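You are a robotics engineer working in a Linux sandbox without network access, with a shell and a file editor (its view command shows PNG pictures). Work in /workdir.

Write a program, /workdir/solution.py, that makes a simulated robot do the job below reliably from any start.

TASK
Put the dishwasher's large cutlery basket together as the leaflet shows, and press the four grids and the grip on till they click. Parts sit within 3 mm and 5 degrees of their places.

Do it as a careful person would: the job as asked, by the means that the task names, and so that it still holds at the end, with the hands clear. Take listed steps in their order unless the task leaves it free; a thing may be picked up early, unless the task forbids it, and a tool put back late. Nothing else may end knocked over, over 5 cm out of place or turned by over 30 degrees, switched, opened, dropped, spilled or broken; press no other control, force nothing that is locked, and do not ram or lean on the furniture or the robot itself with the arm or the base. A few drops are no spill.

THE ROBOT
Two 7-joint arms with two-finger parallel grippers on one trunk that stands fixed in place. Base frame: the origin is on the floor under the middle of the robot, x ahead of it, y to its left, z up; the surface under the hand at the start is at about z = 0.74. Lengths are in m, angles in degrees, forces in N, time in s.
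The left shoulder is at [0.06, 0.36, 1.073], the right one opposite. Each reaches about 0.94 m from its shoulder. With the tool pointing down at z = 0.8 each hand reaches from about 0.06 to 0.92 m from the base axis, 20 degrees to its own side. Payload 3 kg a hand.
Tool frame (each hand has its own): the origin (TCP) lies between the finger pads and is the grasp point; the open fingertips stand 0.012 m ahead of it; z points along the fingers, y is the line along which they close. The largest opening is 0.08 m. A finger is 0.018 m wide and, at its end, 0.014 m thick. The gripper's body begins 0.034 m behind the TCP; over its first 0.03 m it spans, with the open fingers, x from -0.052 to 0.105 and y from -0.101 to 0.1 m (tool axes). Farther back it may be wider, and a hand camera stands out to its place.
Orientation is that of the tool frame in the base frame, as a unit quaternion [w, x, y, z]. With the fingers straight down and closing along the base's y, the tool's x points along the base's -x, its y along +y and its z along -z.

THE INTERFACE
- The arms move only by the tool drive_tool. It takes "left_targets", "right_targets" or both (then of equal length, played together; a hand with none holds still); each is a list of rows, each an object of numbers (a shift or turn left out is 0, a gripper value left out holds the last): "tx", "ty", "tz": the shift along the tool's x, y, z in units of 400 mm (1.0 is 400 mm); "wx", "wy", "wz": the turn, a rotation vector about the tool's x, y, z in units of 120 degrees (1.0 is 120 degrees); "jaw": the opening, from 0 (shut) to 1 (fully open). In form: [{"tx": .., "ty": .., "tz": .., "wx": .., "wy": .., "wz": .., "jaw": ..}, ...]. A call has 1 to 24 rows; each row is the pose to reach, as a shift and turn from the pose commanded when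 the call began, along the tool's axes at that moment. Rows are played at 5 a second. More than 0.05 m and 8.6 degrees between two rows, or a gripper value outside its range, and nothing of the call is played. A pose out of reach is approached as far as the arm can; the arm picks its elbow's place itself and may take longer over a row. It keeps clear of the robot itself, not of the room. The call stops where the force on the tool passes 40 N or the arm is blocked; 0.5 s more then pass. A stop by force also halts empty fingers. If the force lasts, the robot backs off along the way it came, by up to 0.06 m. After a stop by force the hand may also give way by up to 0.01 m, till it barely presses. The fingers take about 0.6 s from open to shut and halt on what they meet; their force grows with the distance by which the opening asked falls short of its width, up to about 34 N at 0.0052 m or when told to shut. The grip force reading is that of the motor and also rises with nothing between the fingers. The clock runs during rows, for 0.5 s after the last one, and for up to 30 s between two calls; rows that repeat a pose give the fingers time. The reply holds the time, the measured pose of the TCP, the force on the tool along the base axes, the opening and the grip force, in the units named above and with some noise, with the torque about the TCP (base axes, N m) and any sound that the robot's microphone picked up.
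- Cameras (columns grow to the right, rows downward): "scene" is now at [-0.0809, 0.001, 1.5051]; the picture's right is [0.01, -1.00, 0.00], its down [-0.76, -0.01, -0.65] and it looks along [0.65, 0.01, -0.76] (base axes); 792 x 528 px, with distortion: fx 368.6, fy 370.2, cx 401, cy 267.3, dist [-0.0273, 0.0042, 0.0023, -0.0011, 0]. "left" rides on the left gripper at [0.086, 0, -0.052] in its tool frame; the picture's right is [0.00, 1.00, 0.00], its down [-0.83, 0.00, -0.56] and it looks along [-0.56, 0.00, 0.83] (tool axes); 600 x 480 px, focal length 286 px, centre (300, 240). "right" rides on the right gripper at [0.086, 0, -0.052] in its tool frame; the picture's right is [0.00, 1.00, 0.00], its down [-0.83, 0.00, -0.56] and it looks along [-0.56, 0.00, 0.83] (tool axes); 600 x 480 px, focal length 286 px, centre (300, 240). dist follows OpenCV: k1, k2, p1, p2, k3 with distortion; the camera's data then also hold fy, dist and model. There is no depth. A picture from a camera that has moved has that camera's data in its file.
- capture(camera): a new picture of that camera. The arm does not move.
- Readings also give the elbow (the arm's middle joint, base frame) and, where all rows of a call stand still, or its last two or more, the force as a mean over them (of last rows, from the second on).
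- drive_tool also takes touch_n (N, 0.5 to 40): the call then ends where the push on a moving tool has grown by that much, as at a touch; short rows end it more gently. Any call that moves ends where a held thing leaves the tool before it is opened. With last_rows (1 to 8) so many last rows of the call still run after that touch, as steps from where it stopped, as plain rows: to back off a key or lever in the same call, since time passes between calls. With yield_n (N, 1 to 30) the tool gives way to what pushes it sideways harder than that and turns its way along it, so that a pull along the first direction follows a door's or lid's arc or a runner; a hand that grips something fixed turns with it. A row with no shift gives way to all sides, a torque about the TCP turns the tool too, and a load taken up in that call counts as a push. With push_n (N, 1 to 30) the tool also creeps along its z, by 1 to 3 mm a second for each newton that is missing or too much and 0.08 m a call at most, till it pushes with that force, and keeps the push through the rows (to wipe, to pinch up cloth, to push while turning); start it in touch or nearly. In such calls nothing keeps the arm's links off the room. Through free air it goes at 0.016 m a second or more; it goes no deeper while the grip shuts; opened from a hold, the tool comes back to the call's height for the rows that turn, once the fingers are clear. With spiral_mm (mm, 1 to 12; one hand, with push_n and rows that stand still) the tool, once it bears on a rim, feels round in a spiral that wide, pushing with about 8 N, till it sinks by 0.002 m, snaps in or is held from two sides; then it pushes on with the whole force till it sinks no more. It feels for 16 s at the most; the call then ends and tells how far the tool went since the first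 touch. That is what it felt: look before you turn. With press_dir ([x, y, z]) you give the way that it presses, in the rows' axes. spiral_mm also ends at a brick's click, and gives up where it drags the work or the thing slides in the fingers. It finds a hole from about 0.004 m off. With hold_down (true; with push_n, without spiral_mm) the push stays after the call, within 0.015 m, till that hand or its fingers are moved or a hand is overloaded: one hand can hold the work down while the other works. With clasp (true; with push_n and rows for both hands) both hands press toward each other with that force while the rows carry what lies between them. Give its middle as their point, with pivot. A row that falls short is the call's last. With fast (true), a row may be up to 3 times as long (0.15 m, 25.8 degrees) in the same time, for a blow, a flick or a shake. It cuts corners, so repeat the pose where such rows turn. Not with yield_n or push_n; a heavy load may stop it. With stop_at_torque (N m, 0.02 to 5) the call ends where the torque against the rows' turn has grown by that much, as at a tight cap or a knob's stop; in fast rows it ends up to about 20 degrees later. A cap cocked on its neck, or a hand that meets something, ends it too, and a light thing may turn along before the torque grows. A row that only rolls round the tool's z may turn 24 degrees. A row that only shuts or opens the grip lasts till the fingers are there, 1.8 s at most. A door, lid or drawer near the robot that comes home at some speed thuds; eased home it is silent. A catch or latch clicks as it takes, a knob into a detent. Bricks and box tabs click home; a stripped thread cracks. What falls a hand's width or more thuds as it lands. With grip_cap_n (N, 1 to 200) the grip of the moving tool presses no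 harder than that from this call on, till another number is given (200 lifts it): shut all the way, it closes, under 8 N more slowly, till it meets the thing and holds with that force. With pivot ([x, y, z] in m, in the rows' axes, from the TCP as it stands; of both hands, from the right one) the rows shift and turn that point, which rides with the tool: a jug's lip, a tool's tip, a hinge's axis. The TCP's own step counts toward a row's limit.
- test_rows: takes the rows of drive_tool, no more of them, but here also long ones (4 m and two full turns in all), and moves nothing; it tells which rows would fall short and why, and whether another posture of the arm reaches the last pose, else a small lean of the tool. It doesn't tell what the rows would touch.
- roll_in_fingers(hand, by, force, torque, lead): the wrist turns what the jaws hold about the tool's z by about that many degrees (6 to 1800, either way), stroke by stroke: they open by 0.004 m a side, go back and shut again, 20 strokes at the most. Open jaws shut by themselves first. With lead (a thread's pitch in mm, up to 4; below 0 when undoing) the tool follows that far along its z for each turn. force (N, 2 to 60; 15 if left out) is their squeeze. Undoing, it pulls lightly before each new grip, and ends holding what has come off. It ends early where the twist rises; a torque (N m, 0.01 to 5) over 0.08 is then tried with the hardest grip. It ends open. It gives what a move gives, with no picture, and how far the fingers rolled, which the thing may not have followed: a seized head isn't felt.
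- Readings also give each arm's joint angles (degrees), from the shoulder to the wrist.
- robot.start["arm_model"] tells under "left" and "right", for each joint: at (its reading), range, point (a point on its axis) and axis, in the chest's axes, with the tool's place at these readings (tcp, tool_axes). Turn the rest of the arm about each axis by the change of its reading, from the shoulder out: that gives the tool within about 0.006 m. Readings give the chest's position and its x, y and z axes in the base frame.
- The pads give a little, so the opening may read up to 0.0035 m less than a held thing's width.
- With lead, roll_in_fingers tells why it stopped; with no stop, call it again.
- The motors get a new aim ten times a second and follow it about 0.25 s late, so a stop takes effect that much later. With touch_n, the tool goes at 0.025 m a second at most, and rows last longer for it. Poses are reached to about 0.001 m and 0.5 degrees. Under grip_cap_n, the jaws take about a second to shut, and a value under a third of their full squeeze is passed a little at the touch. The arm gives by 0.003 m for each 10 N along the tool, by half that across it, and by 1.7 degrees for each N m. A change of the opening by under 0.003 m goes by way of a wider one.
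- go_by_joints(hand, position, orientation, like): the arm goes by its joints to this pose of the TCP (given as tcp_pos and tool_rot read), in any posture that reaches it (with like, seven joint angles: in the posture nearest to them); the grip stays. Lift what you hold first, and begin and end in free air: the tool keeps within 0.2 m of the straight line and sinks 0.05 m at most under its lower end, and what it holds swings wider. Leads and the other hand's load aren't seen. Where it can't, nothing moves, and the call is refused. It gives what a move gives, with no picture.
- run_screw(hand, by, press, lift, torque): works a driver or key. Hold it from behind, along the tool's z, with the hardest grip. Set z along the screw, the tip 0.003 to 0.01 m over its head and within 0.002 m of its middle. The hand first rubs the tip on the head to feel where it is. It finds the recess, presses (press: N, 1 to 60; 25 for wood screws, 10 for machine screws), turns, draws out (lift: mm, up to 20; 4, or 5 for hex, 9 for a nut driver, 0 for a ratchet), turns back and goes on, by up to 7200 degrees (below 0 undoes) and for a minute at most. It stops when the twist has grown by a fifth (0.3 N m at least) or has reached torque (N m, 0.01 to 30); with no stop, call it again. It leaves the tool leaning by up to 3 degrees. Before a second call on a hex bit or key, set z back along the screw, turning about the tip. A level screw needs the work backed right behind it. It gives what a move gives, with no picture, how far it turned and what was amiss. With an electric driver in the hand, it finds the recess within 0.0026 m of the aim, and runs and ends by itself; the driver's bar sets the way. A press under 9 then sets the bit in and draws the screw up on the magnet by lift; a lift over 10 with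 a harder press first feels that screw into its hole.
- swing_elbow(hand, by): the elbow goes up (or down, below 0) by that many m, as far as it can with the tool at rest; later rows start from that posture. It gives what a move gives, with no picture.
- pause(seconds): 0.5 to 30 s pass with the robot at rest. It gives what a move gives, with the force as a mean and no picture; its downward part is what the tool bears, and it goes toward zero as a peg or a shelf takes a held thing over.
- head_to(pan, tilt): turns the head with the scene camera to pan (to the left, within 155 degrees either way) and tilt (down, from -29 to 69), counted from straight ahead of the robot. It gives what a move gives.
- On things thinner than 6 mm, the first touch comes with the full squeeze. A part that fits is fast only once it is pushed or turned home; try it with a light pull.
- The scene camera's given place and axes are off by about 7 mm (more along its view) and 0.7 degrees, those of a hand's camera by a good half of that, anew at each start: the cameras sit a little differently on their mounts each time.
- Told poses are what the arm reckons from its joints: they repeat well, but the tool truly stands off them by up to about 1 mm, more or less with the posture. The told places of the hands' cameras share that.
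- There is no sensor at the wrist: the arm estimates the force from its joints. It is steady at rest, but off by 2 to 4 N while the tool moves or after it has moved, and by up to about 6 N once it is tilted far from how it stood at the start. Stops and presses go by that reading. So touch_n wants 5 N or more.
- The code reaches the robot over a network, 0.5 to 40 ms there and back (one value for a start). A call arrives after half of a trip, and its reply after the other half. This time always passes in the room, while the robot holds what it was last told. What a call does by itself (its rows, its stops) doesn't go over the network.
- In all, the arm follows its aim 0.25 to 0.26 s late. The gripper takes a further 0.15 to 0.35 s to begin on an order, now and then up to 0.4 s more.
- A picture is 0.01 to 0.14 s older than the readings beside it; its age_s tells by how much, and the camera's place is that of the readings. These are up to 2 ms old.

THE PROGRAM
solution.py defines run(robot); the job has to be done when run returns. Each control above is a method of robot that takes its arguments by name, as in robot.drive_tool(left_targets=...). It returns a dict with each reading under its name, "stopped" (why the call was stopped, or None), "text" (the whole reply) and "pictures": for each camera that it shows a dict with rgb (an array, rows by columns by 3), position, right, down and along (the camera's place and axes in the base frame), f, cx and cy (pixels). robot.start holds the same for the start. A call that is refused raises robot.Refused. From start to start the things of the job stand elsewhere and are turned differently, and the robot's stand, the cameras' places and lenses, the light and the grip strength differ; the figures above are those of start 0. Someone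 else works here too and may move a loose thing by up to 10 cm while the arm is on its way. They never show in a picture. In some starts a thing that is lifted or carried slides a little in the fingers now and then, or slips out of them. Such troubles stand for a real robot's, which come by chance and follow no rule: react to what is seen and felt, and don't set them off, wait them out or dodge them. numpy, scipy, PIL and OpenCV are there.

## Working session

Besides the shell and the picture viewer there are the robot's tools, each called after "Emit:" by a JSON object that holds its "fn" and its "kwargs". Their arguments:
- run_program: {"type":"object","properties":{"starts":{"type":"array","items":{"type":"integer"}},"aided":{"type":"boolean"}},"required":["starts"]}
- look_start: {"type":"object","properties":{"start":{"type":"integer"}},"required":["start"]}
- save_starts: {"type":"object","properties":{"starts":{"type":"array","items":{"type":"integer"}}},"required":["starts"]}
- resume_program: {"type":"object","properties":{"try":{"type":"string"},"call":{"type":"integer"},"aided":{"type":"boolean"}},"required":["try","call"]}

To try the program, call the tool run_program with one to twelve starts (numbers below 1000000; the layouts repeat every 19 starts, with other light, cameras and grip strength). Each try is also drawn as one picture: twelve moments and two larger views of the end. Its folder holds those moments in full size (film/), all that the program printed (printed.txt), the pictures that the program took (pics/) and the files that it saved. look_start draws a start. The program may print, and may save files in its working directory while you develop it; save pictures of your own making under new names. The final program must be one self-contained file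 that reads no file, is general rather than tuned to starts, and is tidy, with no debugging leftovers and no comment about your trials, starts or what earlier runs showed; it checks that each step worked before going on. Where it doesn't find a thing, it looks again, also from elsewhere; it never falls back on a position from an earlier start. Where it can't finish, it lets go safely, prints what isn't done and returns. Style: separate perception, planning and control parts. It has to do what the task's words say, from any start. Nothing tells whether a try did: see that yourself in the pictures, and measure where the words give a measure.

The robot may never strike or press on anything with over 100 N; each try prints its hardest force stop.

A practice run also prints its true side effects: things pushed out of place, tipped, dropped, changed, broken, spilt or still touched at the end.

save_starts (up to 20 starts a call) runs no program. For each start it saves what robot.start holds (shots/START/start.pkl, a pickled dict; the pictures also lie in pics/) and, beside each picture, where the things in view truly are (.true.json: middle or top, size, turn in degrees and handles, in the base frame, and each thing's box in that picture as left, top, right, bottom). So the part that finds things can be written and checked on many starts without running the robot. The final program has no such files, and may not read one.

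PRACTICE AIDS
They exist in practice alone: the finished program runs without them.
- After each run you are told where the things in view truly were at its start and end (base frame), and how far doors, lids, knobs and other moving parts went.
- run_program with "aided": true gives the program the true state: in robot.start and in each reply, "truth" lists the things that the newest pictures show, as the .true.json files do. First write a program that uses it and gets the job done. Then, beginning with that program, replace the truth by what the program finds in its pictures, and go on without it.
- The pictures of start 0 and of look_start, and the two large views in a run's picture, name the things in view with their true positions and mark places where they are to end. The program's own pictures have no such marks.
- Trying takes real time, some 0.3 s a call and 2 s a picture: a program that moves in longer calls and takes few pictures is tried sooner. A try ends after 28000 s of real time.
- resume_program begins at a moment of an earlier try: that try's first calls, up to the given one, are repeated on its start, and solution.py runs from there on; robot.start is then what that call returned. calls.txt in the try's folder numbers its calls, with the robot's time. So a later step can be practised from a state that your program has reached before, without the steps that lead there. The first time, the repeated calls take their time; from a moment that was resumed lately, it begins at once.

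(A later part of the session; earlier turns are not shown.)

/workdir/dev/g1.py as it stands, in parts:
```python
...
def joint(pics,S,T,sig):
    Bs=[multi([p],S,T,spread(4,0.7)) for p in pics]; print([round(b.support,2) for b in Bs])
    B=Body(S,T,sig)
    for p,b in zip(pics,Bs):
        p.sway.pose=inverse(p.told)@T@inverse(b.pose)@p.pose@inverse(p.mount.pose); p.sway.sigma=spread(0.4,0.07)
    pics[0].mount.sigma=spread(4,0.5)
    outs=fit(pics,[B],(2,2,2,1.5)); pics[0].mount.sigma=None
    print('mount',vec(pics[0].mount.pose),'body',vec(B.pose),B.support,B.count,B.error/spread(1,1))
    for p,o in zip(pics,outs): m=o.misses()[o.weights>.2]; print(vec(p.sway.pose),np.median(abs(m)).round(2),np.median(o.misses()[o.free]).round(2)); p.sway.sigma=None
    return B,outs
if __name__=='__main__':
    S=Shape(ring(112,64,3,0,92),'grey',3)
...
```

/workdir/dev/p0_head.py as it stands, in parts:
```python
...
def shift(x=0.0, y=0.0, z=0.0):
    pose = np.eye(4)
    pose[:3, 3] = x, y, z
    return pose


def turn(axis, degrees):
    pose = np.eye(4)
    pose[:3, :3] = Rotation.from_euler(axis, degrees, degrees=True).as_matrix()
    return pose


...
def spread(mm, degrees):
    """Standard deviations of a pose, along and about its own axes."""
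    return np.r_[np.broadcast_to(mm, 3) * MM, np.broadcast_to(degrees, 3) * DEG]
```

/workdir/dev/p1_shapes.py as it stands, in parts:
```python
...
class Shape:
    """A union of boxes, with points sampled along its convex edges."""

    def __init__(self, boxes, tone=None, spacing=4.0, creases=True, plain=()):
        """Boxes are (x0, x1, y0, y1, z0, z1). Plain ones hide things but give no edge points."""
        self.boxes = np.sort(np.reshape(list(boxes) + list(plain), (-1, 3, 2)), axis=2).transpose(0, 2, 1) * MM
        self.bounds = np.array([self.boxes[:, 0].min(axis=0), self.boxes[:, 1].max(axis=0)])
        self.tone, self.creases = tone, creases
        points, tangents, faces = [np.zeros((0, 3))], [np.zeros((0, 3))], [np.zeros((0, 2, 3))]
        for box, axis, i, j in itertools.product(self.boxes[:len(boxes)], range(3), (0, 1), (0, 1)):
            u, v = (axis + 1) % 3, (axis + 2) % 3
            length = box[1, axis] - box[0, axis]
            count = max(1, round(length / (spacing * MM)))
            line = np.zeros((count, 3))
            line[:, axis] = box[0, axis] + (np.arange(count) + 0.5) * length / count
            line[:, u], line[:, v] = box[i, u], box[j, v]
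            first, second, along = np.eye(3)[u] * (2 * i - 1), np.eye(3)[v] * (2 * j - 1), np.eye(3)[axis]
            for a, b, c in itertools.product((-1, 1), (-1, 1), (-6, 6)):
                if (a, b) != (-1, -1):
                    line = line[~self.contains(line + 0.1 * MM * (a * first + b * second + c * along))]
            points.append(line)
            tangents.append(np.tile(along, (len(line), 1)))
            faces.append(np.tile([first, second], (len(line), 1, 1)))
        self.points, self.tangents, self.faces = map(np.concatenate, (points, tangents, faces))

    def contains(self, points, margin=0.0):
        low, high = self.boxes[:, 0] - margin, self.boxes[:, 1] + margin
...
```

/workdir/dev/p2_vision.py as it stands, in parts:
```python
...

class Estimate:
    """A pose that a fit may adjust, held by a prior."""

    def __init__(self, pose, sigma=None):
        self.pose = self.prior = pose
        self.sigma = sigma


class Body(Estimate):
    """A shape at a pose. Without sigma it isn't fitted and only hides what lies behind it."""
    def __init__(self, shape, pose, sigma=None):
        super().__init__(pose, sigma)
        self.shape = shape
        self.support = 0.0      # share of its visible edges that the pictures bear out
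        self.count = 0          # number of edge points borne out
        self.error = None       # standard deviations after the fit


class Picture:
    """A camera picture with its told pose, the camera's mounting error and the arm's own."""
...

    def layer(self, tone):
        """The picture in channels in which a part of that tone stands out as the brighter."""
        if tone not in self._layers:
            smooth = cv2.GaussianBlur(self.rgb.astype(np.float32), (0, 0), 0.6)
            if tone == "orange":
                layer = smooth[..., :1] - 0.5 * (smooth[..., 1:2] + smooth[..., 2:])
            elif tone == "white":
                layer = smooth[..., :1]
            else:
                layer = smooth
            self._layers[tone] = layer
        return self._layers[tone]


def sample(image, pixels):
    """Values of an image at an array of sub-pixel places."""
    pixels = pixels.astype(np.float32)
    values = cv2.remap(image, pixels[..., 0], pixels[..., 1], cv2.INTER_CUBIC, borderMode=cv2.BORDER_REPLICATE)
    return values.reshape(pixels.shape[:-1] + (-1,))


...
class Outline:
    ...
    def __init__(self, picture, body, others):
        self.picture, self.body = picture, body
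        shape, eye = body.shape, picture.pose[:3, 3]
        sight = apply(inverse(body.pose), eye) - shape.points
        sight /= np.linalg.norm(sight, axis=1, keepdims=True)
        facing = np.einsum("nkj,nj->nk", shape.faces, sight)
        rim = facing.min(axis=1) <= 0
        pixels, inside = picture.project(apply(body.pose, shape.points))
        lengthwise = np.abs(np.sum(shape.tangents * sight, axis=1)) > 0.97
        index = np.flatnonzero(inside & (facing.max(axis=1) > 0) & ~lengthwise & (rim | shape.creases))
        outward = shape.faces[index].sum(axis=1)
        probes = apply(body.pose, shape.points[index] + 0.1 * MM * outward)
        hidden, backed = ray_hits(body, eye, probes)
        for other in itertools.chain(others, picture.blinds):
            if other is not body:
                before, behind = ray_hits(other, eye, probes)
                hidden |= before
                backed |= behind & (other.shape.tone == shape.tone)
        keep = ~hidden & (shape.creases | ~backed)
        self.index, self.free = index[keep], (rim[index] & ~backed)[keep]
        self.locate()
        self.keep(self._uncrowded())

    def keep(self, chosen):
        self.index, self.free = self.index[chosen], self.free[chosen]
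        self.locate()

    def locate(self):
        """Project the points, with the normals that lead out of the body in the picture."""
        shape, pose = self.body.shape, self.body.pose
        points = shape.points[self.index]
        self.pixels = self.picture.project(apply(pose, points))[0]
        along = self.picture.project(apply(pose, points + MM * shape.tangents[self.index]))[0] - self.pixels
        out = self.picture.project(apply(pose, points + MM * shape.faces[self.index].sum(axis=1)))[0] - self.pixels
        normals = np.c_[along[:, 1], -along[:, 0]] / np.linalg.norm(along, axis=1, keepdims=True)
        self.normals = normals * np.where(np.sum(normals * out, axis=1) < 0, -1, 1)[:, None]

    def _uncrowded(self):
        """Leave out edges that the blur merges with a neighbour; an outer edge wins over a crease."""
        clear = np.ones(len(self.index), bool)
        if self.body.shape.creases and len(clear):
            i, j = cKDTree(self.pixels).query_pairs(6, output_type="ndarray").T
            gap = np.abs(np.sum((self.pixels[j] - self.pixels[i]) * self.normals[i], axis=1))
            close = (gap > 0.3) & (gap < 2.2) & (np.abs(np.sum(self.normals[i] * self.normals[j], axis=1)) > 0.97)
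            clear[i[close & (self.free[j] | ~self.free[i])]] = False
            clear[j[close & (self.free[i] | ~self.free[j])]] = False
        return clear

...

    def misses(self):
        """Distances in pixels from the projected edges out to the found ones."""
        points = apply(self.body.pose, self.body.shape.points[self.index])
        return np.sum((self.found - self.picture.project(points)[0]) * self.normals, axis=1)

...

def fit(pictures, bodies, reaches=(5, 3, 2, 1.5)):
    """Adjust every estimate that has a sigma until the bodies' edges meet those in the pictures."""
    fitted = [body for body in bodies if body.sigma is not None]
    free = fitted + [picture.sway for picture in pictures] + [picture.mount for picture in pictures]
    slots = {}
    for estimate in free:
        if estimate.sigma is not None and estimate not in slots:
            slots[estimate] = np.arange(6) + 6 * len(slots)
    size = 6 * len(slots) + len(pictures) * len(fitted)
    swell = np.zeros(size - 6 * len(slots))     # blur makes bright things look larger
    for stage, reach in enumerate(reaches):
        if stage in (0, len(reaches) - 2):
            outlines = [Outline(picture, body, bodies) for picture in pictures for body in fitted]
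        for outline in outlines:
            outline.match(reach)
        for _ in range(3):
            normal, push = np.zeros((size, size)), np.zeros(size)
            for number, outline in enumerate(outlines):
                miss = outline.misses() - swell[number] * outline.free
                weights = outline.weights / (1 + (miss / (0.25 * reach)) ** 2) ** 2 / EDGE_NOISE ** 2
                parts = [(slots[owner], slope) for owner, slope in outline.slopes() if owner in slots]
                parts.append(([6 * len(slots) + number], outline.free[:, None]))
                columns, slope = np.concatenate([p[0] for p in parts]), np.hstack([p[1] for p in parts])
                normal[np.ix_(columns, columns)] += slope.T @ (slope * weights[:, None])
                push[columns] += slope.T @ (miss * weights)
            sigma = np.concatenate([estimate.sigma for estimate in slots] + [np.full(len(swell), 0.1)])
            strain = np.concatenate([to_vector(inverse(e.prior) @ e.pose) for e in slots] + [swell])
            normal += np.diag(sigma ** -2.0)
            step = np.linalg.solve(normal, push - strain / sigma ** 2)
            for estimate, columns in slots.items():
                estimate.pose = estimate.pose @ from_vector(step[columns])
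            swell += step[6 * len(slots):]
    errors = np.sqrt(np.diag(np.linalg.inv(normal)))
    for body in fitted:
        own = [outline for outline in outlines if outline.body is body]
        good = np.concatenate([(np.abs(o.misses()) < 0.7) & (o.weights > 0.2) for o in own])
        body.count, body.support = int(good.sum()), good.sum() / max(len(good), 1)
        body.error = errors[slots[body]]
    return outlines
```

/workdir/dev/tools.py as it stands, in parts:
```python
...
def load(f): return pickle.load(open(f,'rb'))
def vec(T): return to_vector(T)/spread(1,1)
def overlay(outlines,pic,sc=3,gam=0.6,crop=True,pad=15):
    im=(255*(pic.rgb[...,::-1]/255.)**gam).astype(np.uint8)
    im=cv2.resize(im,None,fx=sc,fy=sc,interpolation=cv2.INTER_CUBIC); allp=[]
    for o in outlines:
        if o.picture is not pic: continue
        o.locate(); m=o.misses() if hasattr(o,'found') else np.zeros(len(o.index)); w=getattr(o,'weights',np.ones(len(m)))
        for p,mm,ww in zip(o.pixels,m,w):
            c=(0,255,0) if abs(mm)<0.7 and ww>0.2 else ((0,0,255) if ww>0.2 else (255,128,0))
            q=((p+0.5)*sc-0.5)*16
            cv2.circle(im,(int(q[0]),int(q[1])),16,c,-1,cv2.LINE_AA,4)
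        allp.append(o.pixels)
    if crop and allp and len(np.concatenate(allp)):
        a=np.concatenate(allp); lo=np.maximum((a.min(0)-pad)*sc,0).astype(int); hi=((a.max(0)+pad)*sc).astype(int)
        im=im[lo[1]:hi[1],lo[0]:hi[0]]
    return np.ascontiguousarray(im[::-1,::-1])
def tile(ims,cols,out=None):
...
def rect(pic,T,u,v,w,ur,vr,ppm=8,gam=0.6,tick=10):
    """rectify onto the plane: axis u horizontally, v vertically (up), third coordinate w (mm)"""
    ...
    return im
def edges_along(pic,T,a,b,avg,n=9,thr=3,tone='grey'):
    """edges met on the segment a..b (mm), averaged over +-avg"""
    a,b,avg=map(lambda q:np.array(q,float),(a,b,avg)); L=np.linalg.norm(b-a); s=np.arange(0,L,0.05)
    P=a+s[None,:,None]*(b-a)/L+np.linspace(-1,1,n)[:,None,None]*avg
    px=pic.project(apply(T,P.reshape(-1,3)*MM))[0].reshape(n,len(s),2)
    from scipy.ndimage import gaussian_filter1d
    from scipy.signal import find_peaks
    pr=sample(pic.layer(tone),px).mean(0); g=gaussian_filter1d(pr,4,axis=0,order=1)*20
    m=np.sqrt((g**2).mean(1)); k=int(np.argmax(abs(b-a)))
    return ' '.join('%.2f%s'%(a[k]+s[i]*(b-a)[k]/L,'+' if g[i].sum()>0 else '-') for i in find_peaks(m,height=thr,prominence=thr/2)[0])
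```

View /workdir/pics/a.png

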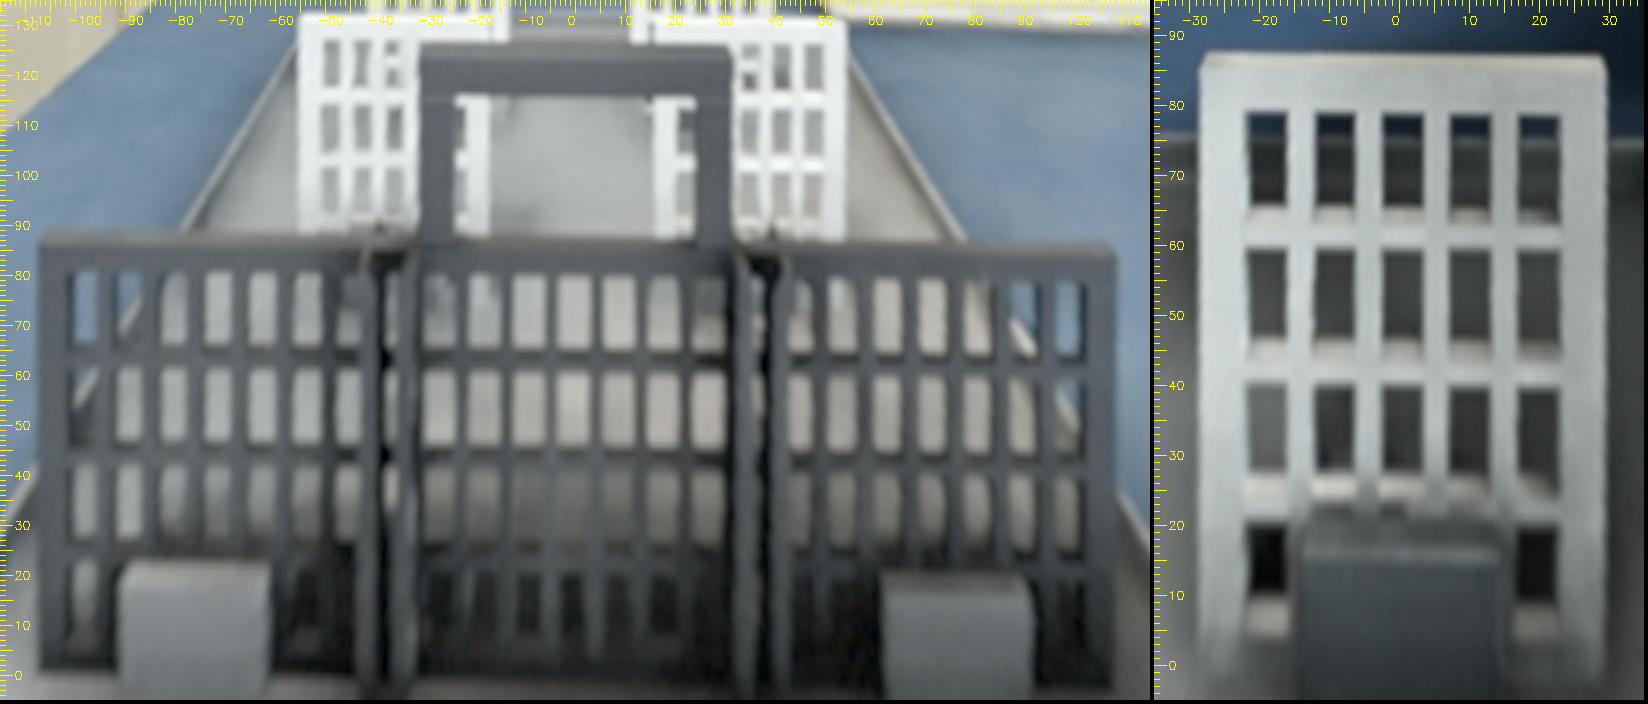

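View /workdir/pics/b.png

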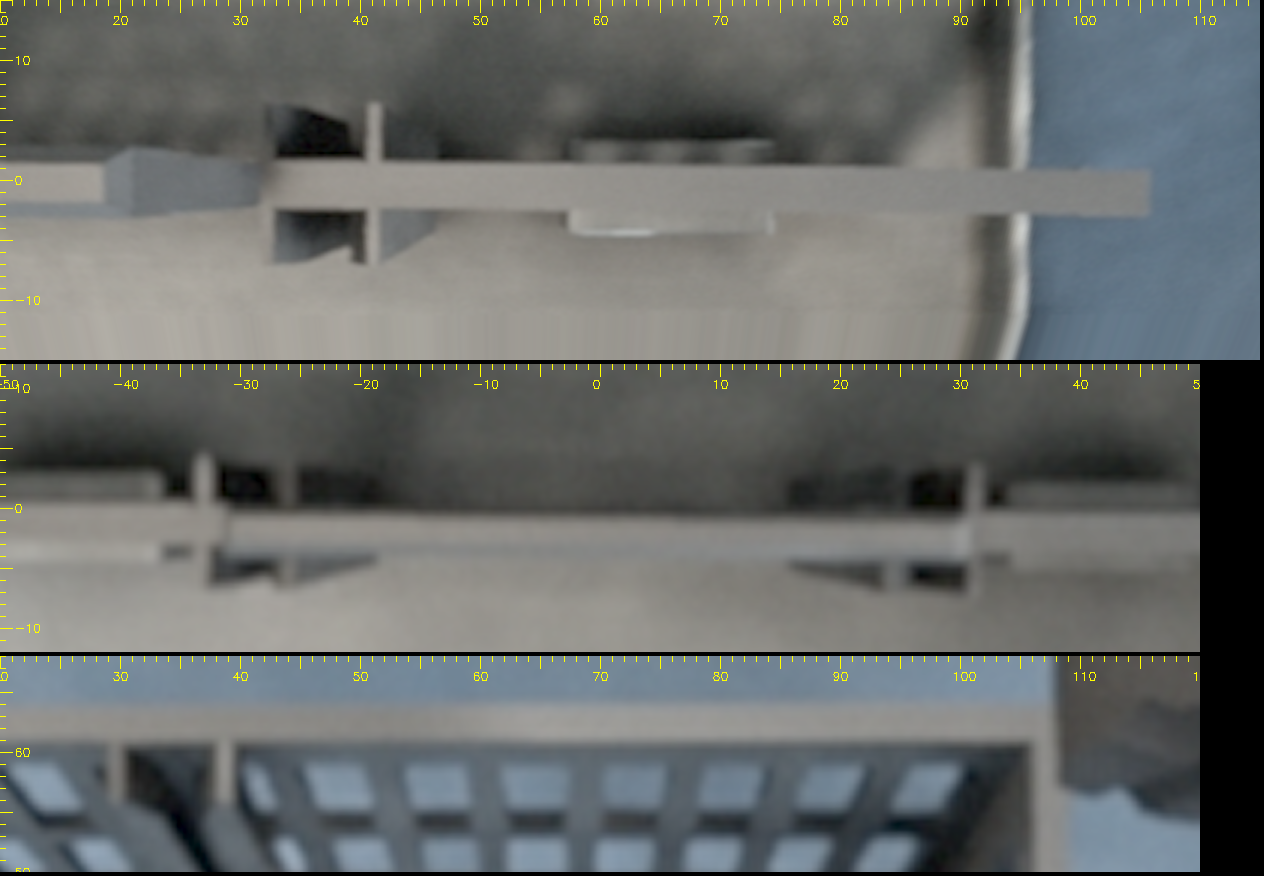

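```bash
cd /workdir/dev; cat >> p1_shapes.py <<'EOF'

def bars(low, high, windows, border, bar=3.0):
    """Spans of the frame and the bars of a row of equal windows."""
    first, last = np.broadcast_to(border, 2)
    pitch = (high - low - first - last + bar) / windows
    inner = [low + first + k * pitch for k in range(1, windows)]
    return [(low, low + first)] + [(end - bar, end) for end in inner] + [(high - last, high)]


def lattice(xs, ys, zs):
    """Boxes of a panel with windows, from its bars' spans along each axis (one span: its thickness)."""
    spans = [xs, ys, zs]
    whole = [(each[0][0], each[-1][1]) for each in spans]
    return [sum(whole[:axis] + [span] + whole[axis + 1:], ())
            for axis in range(3) if len(spans[axis]) > 1 for span in spans[axis]]


def mirrored(boxes):
    """The boxes with their mirror images in x and in y."""
    images = {tuple(np.sort(np.reshape(box, (3, 2)) * [[x], [y], [1]]).ravel())
              for box in boxes for x in (1, -1) for y in (1, -1)}
    return sorted(images)

EOF
cat > g2.py <<'EOF'
from g1 import *
def basket(bs=6.5,be=7.5,z0=12,z1=5,bar=3):
    rows=bars(0,92,4,(z0,z1),bar)
    return Shape(mirrored(lattice(bars(-112,112,24,bs,bar),[(61,64)],rows)+lattice([(109,112)],bars(-61,61,13,be,bar),rows)),'grey',5,
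      plain=mirrored([(0,109,0,61,0,4),(31.7,35,56,61,4,91.9),(39,42.3,56,61,4,91.9),(104,109,2.5,5.8,4,91.9)]))
if __name__=='__main__':
    t=time.time();S=basket();print(time.time()-t,len(S.points),len(S.boxes))
    mount=Estimate(np.eye(4))
    pics=[Picture(load(D+n+'.pkl')['pic'],mount) for n in ['b_top','b_top2','b_end','b_obl','b_side']]
    t=time.time()
    B,outs=joint(pics,S,shift(0.533,0.048,0.74)@turn('z',-33),spread([2,2,1],[.05,.05,1]));print(time.time()-t)
    T=B.pose
    pickle.dump((mount.pose,T,[p.sway.pose for p in pics]),open('g2.pkl','wb'))
    p=pics[4]
    print('side x',edges_along(p,T,(0,-61,79),(110,-61,79),(0,0,3)))
    print('side z',edges_along(p,T,(4.3,-61,0),(4.3,-61,96),(1,0,0),thr=1.5))
    p=pics[2]
    print('end y',edges_along(p,T,(109,-62,79),(109,62,79),(0,0,3)))
    print('end z',edges_along(p,T,(109,17,0),(109,17,96),(0,1,0),thr=1.5))
    tile([overlay(outs,p,2) for p in (pics[2],pics[3])],3,'a')
EOF
python3 g2.py
```

```text
0.43999671936035156 7180 158
[np.float64(0.47), np.float64(0.45), np.float64(0.42), np.float64(0.62), np.float64(0.44)]
mount [ 2.11 -0.92  4.78 -0.47 -0.28  0.36] body [531.36  47.59 735.31   0.02  -0.03 -33.54] 0.4677040516735173 4779 [0.33 0.36 0.58 0.04 0.04 0.12]
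[ 0.65 -0.84  2.63  0.09  0.03 -0.23] 0.56 -0.28
[-0.6  -0.71 -2.02  0.12 -0.07  0.09] 0.52 -0.36
[-0.38 -2.04  0.37  0.18 -0.01  0.03] 0.49 -0.04
[ 0.04  2.87  0.72 -0.35  0.02  0.03] 0.37 -0.24
[ 0.31  0.71 -1.65 -0.05  0.02  0.08] 0.63 -0.64
10.296356678009033
side x 1.10+ 7.55- 10.25+ 16.25- 19.00+ 25.00- 27.90+ 32.25- 36.85+ 39.20- 41.10+ 43.65- 45.65+ 51.00- 54.55+ 59.75- 63.45+ 68.45- 72.35+ 77.15- 81.20+ 85.85- 90.15+ 94.60- 99.10+ 102.95-
side z 9.55+ 11.25+ 12.95+ 14.75+ 16.65+ 26.45- 29.20- 32.45+ 34.05+ 35.55+ 36.95+ 44.35+ 48.20- 51.95+ 53.40+ 54.65+ 55.75+ 63.10+ 64.45+ 67.65- 70.80+ 72.05+ 73.10+ 73.95+ 84.30+ 86.90- 87.70- 92.20+ 95.60+
end y -53.20+ -48.75- -44.85+ -40.05- -36.50+ -31.40- -28.00+ -22.75- -19.55+ -14.05- -11.15+ -5.40- -2.45+ -0.65- 3.00- 6.10+ 11.65- 14.70+ 20.05- 23.40+ 28.45- 32.10+ 36.95- 40.70+ 45.40- 49.35+ 53.80- 59.65- 61.45+
end z 4.65+ 6.40+ 8.15+ 10.10+ 11.70+ 13.25+ 23.35- 24.60- 27.75+ 29.40+ 30.80+ 32.20+ 38.05+ 42.15- 43.40- 47.10+ 48.55+ 49.75+ 62.70- 63.60- 65.85+ 69.95+ 82.35- 87.55+ 92.35- 95.55-
```

View /workdir/pics/a.png

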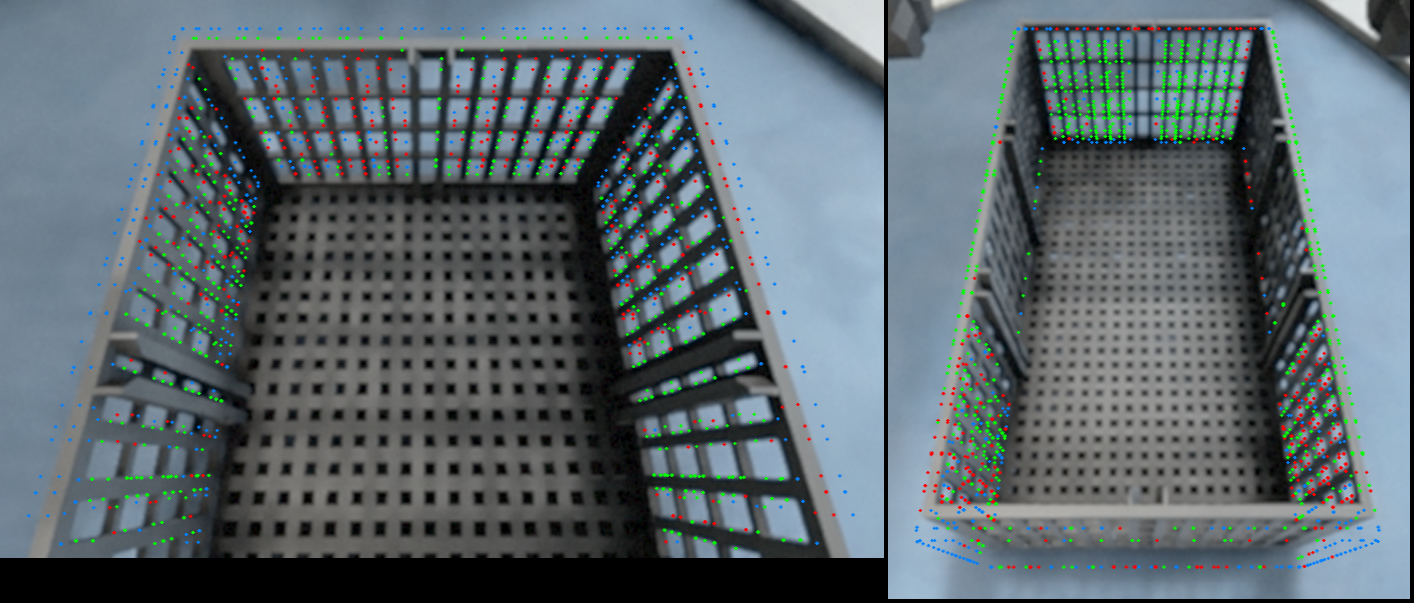

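```bash
cd /workdir/dev; python3 - <<'EOF'
s=open('p1_shapes.py').read()
a=s.index('    def __init__(self, boxes'); b=s.index('        points, tangents, faces = [')
s=s[:a]+'''    def __init__(self, boxes, tone=None, spacing=4.0, plain=(), lowest=-np.inf, creases=np.inf):
        """Boxes are (x0, x1, y0, y1, z0, z1); plain ones hide things but give no edge points.

        Edges count from the height `lowest` up, where they stand against the background; from the
        height `creases` up they also count where they show by their shading alone.
        """
        self.boxes = np.sort(np.reshape(list(boxes) + list(plain), (-1, 3, 2)), axis=2).transpose(0, 2, 1) * MM
        self.bounds = np.array([self.boxes[:, 0].min(axis=0), self.boxes[:, 1].max(axis=0)])
        self.tone = tone
'''+s[b:]
s=s.replace('''            for a, b, c in itertools.product((-1, 1), (-1, 1), (-6, 6)):
''','''            line = line[line[:, 2] >= lowest * MM]
            for a, b, c in itertools.product((-1, 1), (-1, 1), (-6, 6)):
''')
s=s.replace('''map(np.concatenate, (points, tangents, faces))
''','''map(np.concatenate, (points, tangents, faces))
        self.creases = self.points[:, 2] >= creases * MM
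''')
open('p1_shapes.py','w').write(s)
s=open('p2_vision.py').read()
a=s.index('    def layer('); b=s.index('def sample(')
s=s[:a]+'''    def layer(self, tone):
        """The picture as one channel in which a part of that tone is brighter than its background."""
        if tone not in self._layers:
            mixed = self.rgb.astype(np.float32) @ np.float32(TONES[tone])
            self._layers[tone] = cv2.GaussianBlur(mixed, (0, 0), 0.6)
        return self._layers[tone]


'''+s[b:]
s=s.replace('''class Estimate:''','''TONES = {"orange": (1, -0.5, -0.5), "grey": (1, 0, -1), "dark": (0, -0.3, -0.7), "white": (0.6, 0.4, 0)}


class Estimate:''')
s=s.replace('''    values = cv2.remap(image, pixels[..., 0], pixels[..., 1], cv2.INTER_CUBIC, borderMode=cv2.BORDER_REPLICATE)
    return values.reshape(pixels.shape[:-1] + (-1,))
''','''    return cv2.remap(image, pixels[..., 0], pixels[..., 1], cv2.INTER_CUBIC, borderMode=cv2.BORDER_REPLICATE)
''')
s=s.replace("keep = ~hidden & (shape.creases | ~backed)","keep = ~hidden & (shape.creases[index] | ~backed)")
a=s.index('        self.keep(self._uncrowded())'); b=s.index('    def locate(')
s=s[:a]+'''        self.room = self._room()

'''+s[b:]
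a=s.index('    def _uncrowded('); b=s.index('    def misses(')
s=s[:a]+'''    def _room(self):
        """How far one may look from each point without meeting a like edge; 0 where edges merge."""
        room = np.where(self.free, np.inf, 2.0)
        if len(room):
            i, j = cKDTree(self.pixels).query_pairs(12, output_type="ndarray").T
            i, j = np.r_[i, j], np.r_[j, i]
            gap = np.abs(np.sum((self.pixels[j] - self.pixels[i]) * self.normals[i], axis=1))
            alike = np.sum(self.normals[i] * self.normals[j], axis=1)
            rival = (gap > 0.5) & (alike > 0.9) & self.free[j] & self.free[i]
            np.minimum.at(room, i[rival], np.maximum(0.6 * gap[rival], 2.0))
            merged = (gap > 0.3) & (gap < 2.0) & (np.abs(alike) > 0.97) & (self.free[j] | ~self.free[i])
            room[i[merged]] = 0
        return room

    def match(self, reach):
        """Look along each normal for the edge. Sets where it was found and how much it counts."""
        self.locate()
        self.found, self.weights = self.pixels, np.zeros(len(self.index))
        if not len(self.index):
            return
        steps = np.arange(-reach - 1.0, reach + 1.01, 0.5)
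        places = self.pixels[:, None] + steps[None, :, None] * self.normals[:, None]
        tone, shade = (sample(self.picture.layer(name), places) for name in (self.body.shape.tone, "white"))
        slope = np.where(self.free[:, None], tone[:, :-2] - tone[:, 2:], np.abs(shade[:, :-2] - shade[:, 2:]))
        left, middle, right = slope[:, :-2], slope[:, 1:-1], slope[:, 2:]
        peaks = (middle >= left) & (middle > right) & (middle > 0)
        merit = np.where(peaks, middle * np.exp(-0.5 * (steps[2:-2] / (0.7 * reach)) ** 2), 0)
        rows, best = np.arange(len(merit)), merit.argmax(axis=1)
        left, middle, right = left[rows, best], middle[rows, best], right[rows, best]
        fine = 0.25 * (left - right) / np.minimum(left - 2 * middle + right, -1e-6)
        self.found = self.pixels + (steps[2:-2][best] + np.clip(fine, -0.5, 0.5))[:, None] * self.normals
        usable = (merit[rows, best] > 0) & (self.room >= reach)
        self.weights = np.where(usable, np.clip((middle - 1.0) / 5.0, 0, 1), 0)

'''+s[b:]
s=s.replace("good = np.concatenate([(np.abs(o.misses()) < 0.7) & (o.weights > 0.2) for o in own])","good = np.concatenate([((np.abs(o.misses()) < 0.7) & (o.weights > 0.2))[o.room > 0] for o in own])")
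s=s.replace("reaches=(5, 3, 2, 1.5)","reaches=(6, 4, 3, 2, 1.5)")
open('p2_vision.py','w').write(s)
s=open('tools.py').read()
s=s.replace("for p,mm,ww in zip(o.pixels,m,w):","for p,mm,ww in zip(o.pixels[o.room>0],m[o.room>0],w[o.room>0]):")
s=s.replace("pr=sample(pic.layer(tone),px).mean(0);","pr=sample(pic.layer(tone),px).mean(0)[:,None];").replace("tone='grey'","tone='white'")
open('tools.py','w').write(s)
s=open('g2.py').read()
s=s.replace("(104,109,2.5,5.8,4,91.9)]))","(104,109,2.5,5.8,4,91.9)]),lowest=20,creases=91)")
open('g2.py','w').write(s)
s=open('g1.py').read()
s=s.replace("n=40","n=6").replace("print([round(b.support,2) for b in Bs])","print(np.array([b.support for b in Bs]))")
open('g1.py','w').write(s)
EOF
python3 g2.py
```

```text
0.4111952781677246 5872 158
[0.59 0.57 0.59 0.68 0.54]
mount [ 2.05  1.75 -1.79 -0.31  0.02  0.19] body [532.05  48.43 739.71   0.01  -0.02 -33.23] 0.5990117130307467 3273 [0.33 0.36 0.58 0.04 0.04 0.13]
[-0.08 -0.09 -0.08  0.03 -0.02 -0.02] 0.41 -0.46
[-0.23  0.06  0.05  0.02 -0.02  0.  ] 0.46 -0.73
[ 0.13  0.07  0.04 -0.01  0.06 -0.04] 0.34 -0.27
[ 0.18  0.05 -0.12 -0.02 -0.01  0.05] 0.36 -0.13
[ 0.02 -0.08  0.1  -0.03 -0.    0.01] 0.39 -0.5
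1.233656883239746
side x 1.10+ 7.55- 10.30+ 16.30- 19.10+ 23.05+ 25.10- 28.05+ 32.40- 37.05+ 39.35- 41.30+ 43.90- 45.90+ 51.25- 54.85+ 60.05- 63.75+ 68.80- 72.75+ 77.55- 81.65+ 86.30- 90.65+ 95.05- 99.65+ 103.50-
side z 10.05+ 11.70+ 13.65+ 15.40+ 28.35- 31.50+ 33.25+ 34.80+ 43.65+ 47.50- 51.25+ 52.75+ 54.05+ 63.95+ 67.20- 70.30+ 71.65+ 72.70+ 73.55+ 84.00+ 86.65- 87.40- 92.00+ 95.50+
end y -53.40+ -48.85- -45.10+ -40.25- -36.70+ -31.55- -28.25+ -22.95- -19.80+ -14.25- -11.40+ -5.80- -2.70+ -1.00- 2.80- 5.60+ 11.55- 14.40+ 19.90- 23.15+ 28.20- 31.90+ 36.70- 40.45+ 45.25- 49.05+ 53.55- 55.35+ 59.35-
end z 3.75- 8.95+ 10.70+ 27.90- 31.95+ 33.70+ 35.05+ 43.85+ 47.60- 51.25+ 52.75+ 54.00+ 66.90- 67.80- 70.05+ 86.55- 91.75+ 95.65-
```

```bash
cd /workdir/dev; sed -i 's/np.full(len(swell), 0.1)/np.full(len(swell), 0.3)/' p2_vision.py; python3 - <<'EOF'
s=open('p2_vision.py').read()
s=s.replace('''    swell = np.zeros(size - 6 * len(slots))     # blur makes bright things look larger
''','''    swell = np.zeros(size - 6 * len(slots))     # the blur makes bright things look larger
''')
s=s.replace('''        for outline in outlines:
            outline.match(reach)
''','''        for outline in outlines:
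            outline.match(reach)
''')
s=s.replace('''    for body in fitted:
        own = [outline for outline in outlines if outline.body is body]
        good = np.concatenate([((np.abs(o.misses()) < 0.7) & (o.weights > 0.2))[o.room > 0] for o in own])
''','''    for outline, amount in zip(outlines, swell):
        outline.left_over = outline.misses() - amount * outline.free
        outline.good = (np.abs(outline.left_over) < 0.6) & (outline.weights > 0.2)
    for body in fitted:
        good = np.concatenate([outline.good[outline.room > 0] for outline in outlines if outline.body is body])
''')
open('p2_vision.py','w').write(s)
s=open('tools.py').read()
s=s.replace("m=o.misses() if hasattr(o,'found')","m=o.left_over if hasattr(o,'left_over')").replace("abs(mm)<0.7","abs(mm)<0.6")
s+='''
def tune(make,par,steps,pics,bodies,others=(),rounds=2):
    def loss(par):
        S=make(**par); bs=[Body(S,b.pose,b.sigma) for b in bodies]
        outs=fit(pics,bs+list(others),(2,1.5))
        r=np.concatenate([o.left_over[o.weights>0.2] for o in outs])
        return np.mean(r**2/(r**2+0.3**2)),bs
    best,bs=loss(par); print('start',round(best,4))
    for r in range(rounds):
        for k in steps:
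            for sg in (1,-1):
                while True:
                    q=dict(par); q[k]=round(q[k]+sg*steps[k],3); l,b2=loss(q)
                    if l<best-1e-4: best,par,bodies=l,q,b2
                    else: break
        print(round(best,4),par)
    return par
'''
open('tools.py','w').write(s)
EOF
cat > g3.py <<'EOF'
from g2 import *
mp,T,sw=load('g2.pkl'); mount=Estimate(mp); mount.prior=np.eye(4)
pics=[Picture(load(D+n+'.pkl')['pic'],mount) for n in ['b_top','b_top2','b_end','b_obl','b_side']]
for p,s in zip(pics,sw): p.sway.pose=s; p.sway.sigma=spread(.4,.07)
mount.sigma=spread(4,.5)
B=Body(None,T,spread([2,2,1],[.05,.05,1]))
par=tune(basket,dict(bs=6,be=6,z0=10,z1=6,bar=2.6),dict(bs=.25,be=.25,z0=.5,z1=.25,bar=.2),pics,[B],rounds=1)
B.shape=basket(**par); outs=fit(pics,[B],(2,2,1.5)); print(vec(mount.pose),vec(B.pose),B.support)
for p,o in zip(pics,outs): k=o.weights>.2; print(vec(p.sway.pose),np.median(abs(o.left_over[k])).round(2),np.median(o.misses()[o.free&k]).round(2))
pickle.dump((mount.pose,B.pose),open('g3.pkl','wb'))
mount.sigma=None
P={n:Picture(load(D+n+'.pkl')['pic'],mount) for n in ['w_front','w_obl','w_top','w_end','d_obl','d_obl2','d_top','d_side']}
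def divider(w=29,t=1.5,b=6,bar=3.4,z0=6,z1=6,h=88): return Shape(lattice(bars(-w,w,5,b,bar),[(-t,t)],bars(0,h,4,(z0,z1),bar)),'white',3,lowest=26,creases=87)
def wall(w=108.5,t=2,b=6,bar=2.6,z0=6,z1=6,hx=31.5,leg=7,top=10,ht=2): return Shape(lattice(bars(-w,w,23,b,bar),[(-t,t)],bars(0,88,4,(z0,z1),bar))+mirrored([(hx-leg,hx,-ht,ht,88,128-top),(-hx,hx,-ht,ht,128-top,128)]),'dark',4,plain=mirrored([(31.7,35,0,7,0,87.9),(39,42.3,0,7,0,87.9)]),lowest=26,creases=87)
pl=list(P.values())
for p in pl: p.sway.sigma=spread(.15,.03)
Ds=[Body(divider(),shift(x,y,0.744)@turn('z',-87),spread([2,2,1],[1.5,.3,1])) for x,y in [(.626,.439),(.631,.329),(.721,.444),(.726,.334)]]
W=Body(wall(),shift(.534,.379,0.744)@turn('z',-87),spread([2,2,1],[1.5,.3,1]))
outs=fit(pl,Ds+[W])
for b in Ds+[W]: print(vec(b.pose),b.support,b.count)
tune(divider,dict(w=29,t=1.5,b=6,bar=3.4,z0=6,z1=6),dict(w=.2,t=.1,b=.25,bar=.2,z0=.5,z1=.25),pl[4:],Ds,[Body(W.shape,W.pose)])
tune(wall,dict(w=108.5,t=2,b=6,bar=2.6,z0=6,z1=6,hx=31.5,leg=7,top=10,ht=2),dict(w=.25,t=.2,b=.25,bar=.2,z0=.5,z1=.25,hx=.25,leg=.5,top=.5,ht=.25),pl[:5],[W])
tile([overlay(outs,p,2) for p in (pl[0],pl[1],pl[4],pl[3])],2,'a')
EOF
python3 g3.py
```

```text
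start 0.4634
0.4287 {'bs': 6.25, 'be': 5.5, 'z0': 9.0, 'z1': 7.0, 'bar': 2.6}
[ 2.3   1.97 -1.81 -0.26  0.02  0.11] [532.3   48.47 739.73   0.02  -0.02 -33.15] 0.7559994252047708
[-0.15  0.01 -0.02  0.02 -0.02  0.  ] 0.22 -0.14
[-0.23  0.02  0.1  -0.02 -0.01  0.03] 0.3 -0.46
[ 0.28 -0.17  0.13 -0.01  0.03 -0.06] 0.24 -0.27
[ 0.09  0.32 -0.46 -0.02 -0.    0.02] 0.22 0.24
[ 0.03 -0.16  0.23  0.02  0.01  0.01] 0.25 -0.23
[625.58 439.55 744.06   0.1    0.12 -86.98] 0.8261211644374509 1050
[630.83 329.5  743.92   0.02   0.13 -87.21] 0.8393250183418929 1144
[720.55 444.23 744.07   0.23  -0.03 -87.02] 0.7645996387718242 1270
[725.56 334.13 743.98  -0.05   0.09 -87.39] 0.8189349112426035 1384
[533.32 379.95 743.99   0.05   0.15 -87.22] 0.6109381947532236 1374
start 0.3657
0.3232 {'w': 29.2, 't': 1.6, 'b': 6.25, 'bar': 3.4, 'z0': 5.5, 'z1': 6.25}
0.3228 {'w': 29.2, 't': 1.6, 'b': 6.25, 'bar': 3.4, 'z0': 5.0, 'z1': 6.25}
start 0.3711
0.3432 {'w': 108.75, 't': 2, 'b': 6, 'bar': 2.8, 'z0': 6, 'z1': 6, 'hx': 31.5, 'leg': 7, 'top': 10, 'ht': 2.25}
0.3299 {'w': 108.5, 't': 2, 'b': 6, 'bar': 3.0, 'z0': 6, 'z1': 6, 'hx': 31.5, 'leg': 7, 'top': 10, 'ht': 2.5}
```

View /workdir/pics/a.png

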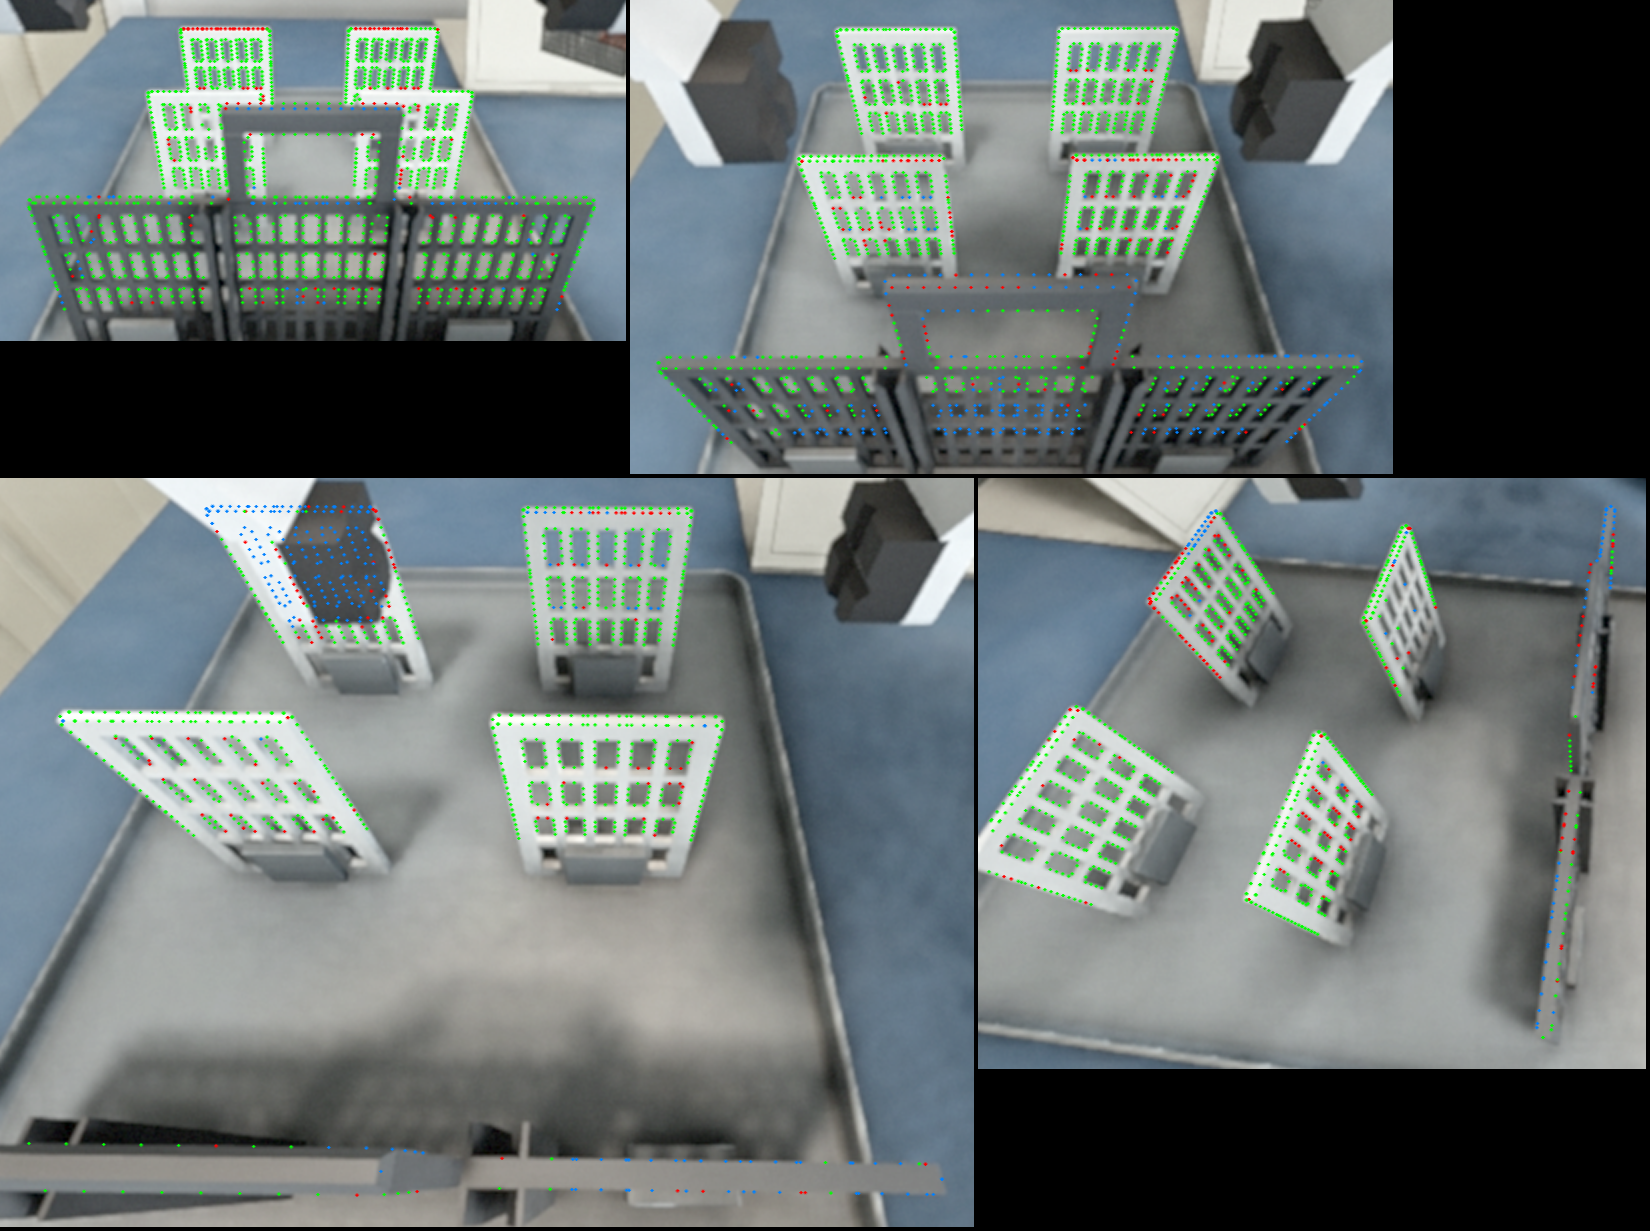

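```bash
cd /workdir/dev; cat > g4.py <<'EOF'
from g1 import *
def grid(x=37,y=30.5,t=2.5,bx=5,by=5,bar=3,fx=15,fy=2,fh=14,sk=8):
    return Shape(lattice(bars(-x,x,4,bx,bar),bars(-y,y,4,by,bar),[(-t,0)]),'orange',2.5,plain=[(-fx,fx,-fy,fy,0,fh)]+mirrored([(31.5,33.5,0,12,-t-sk,-t),(0,15,25.5,27.5,-t-sk,-t)]))
if __name__=='__main__':
    mount=Estimate(np.eye(4))
    pics=[Picture(load(D+n+'.pkl')['pic'],mount) for n in ['g_top','g_obl','g_end','g_side']]
    B,outs=joint(pics,grid(),shift(0.619,-0.386,0.7545)@turn('z',-7),spread([1,1,.7],[.05,.05,1]))
    mount.sigma=spread(4,.5)
    for p in pics: p.sway.sigma=spread(.2,.05)
    par=tune(grid,dict(x=37,y=30.5,t=2.5,bx=5,by=5,bar=3),dict(y=.15,t=.25,bx=.25,by=.25,bar=.2),pics,[B])
    B.shape=grid(**par); outs=fit(pics,[B]); T=B.pose; print(vec(mount.pose),vec(T),B.support)
    pickle.dump((mount.pose,T),open('g4.pkl','wb'))
    H=shift(0.799,-0.321,0.744)@turn('z',29)
    P={n:Picture(load(D+n+'.pkl')['pic'],mount) for n in ['h_end','h_obl','h_side','g_tilt']}
    mount.sigma=None
    def grip(x=36,y=7,h=16): return Shape([(-x,x,-y,y,0,h)],'orange',2)
    Hb=Body(grip(),H,spread([1,1,.5],[.1,.1,1])); o2=fit(list(P.values())[:3],[Hb]); print(vec(Hb.pose),Hb.support)
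    tune(grip,dict(x=36,y=7,h=16),dict(x=.2,y=.2,h=.25),list(P.values())[:3],[Hb])
    tile([rect(pics[3],T,0,2,-2,(-22,22),(-3,20),10,1),rect(pics[2],T,1,2,-15,(-10,10),(-3,20),10,1),rect(pics[3],T,0,2,-27.5,(-40,40),(-14,4),10,1),rect(pics[2],T,1,2,-33.5,(-35,35),(-14,4),10,1),overlay(outs,pics[1],2.5),overlay(o2,P['h_obl'],3)],2,'a')
EOF
python3 g4.py
```

```text
[0.94 0.86 0.83 0.8 ]
mount [ 0.62 -3.77 -2.18 -0.01 -0.03  0.06] body [ 619.97 -385.51  754.4    -0.     -0.01   -7.1 ] 0.8557919621749409 1086 [0.32 0.35 0.46 0.05 0.05 0.22]
[ 0.49  0.16 -0.31 -0.02  0.03  0.01] 0.33 0.31
[-0.4  -0.15 -0.02  0.01 -0.03 -0.01] 0.19 0.1
[-0.33  0.34 -0.13 -0.01 -0.04  0.  ] 0.25 0.19
[ 0.25 -0.39  0.44  0.02  0.03  0.  ] 0.37 0.28
start 0.3247
0.3086 {'x': 37, 'y': 30.5, 't': 1.75, 'bx': 5, 'by': 5, 'bar': 3}
0.3056 {'x': 37, 'y': 30.5, 't': 2.0, 'bx': 5, 'by': 5, 'bar': 3.2}
[ 0.78 -3.64 -2.2   0.03 -0.01 -0.02] [ 619.98 -385.23  754.38   -0.01   -0.01   -7.03] 0.8459734167318217
[ 799.25 -321.13  743.32    0.01   -0.     28.76] 0.7651006711409396
start 0.3974
0.331 {'x': 36.6, 'y': 7.2, 'h': 16}
0.3115 {'x': 36.8, 'y': 7.2, 'h': 16}
```

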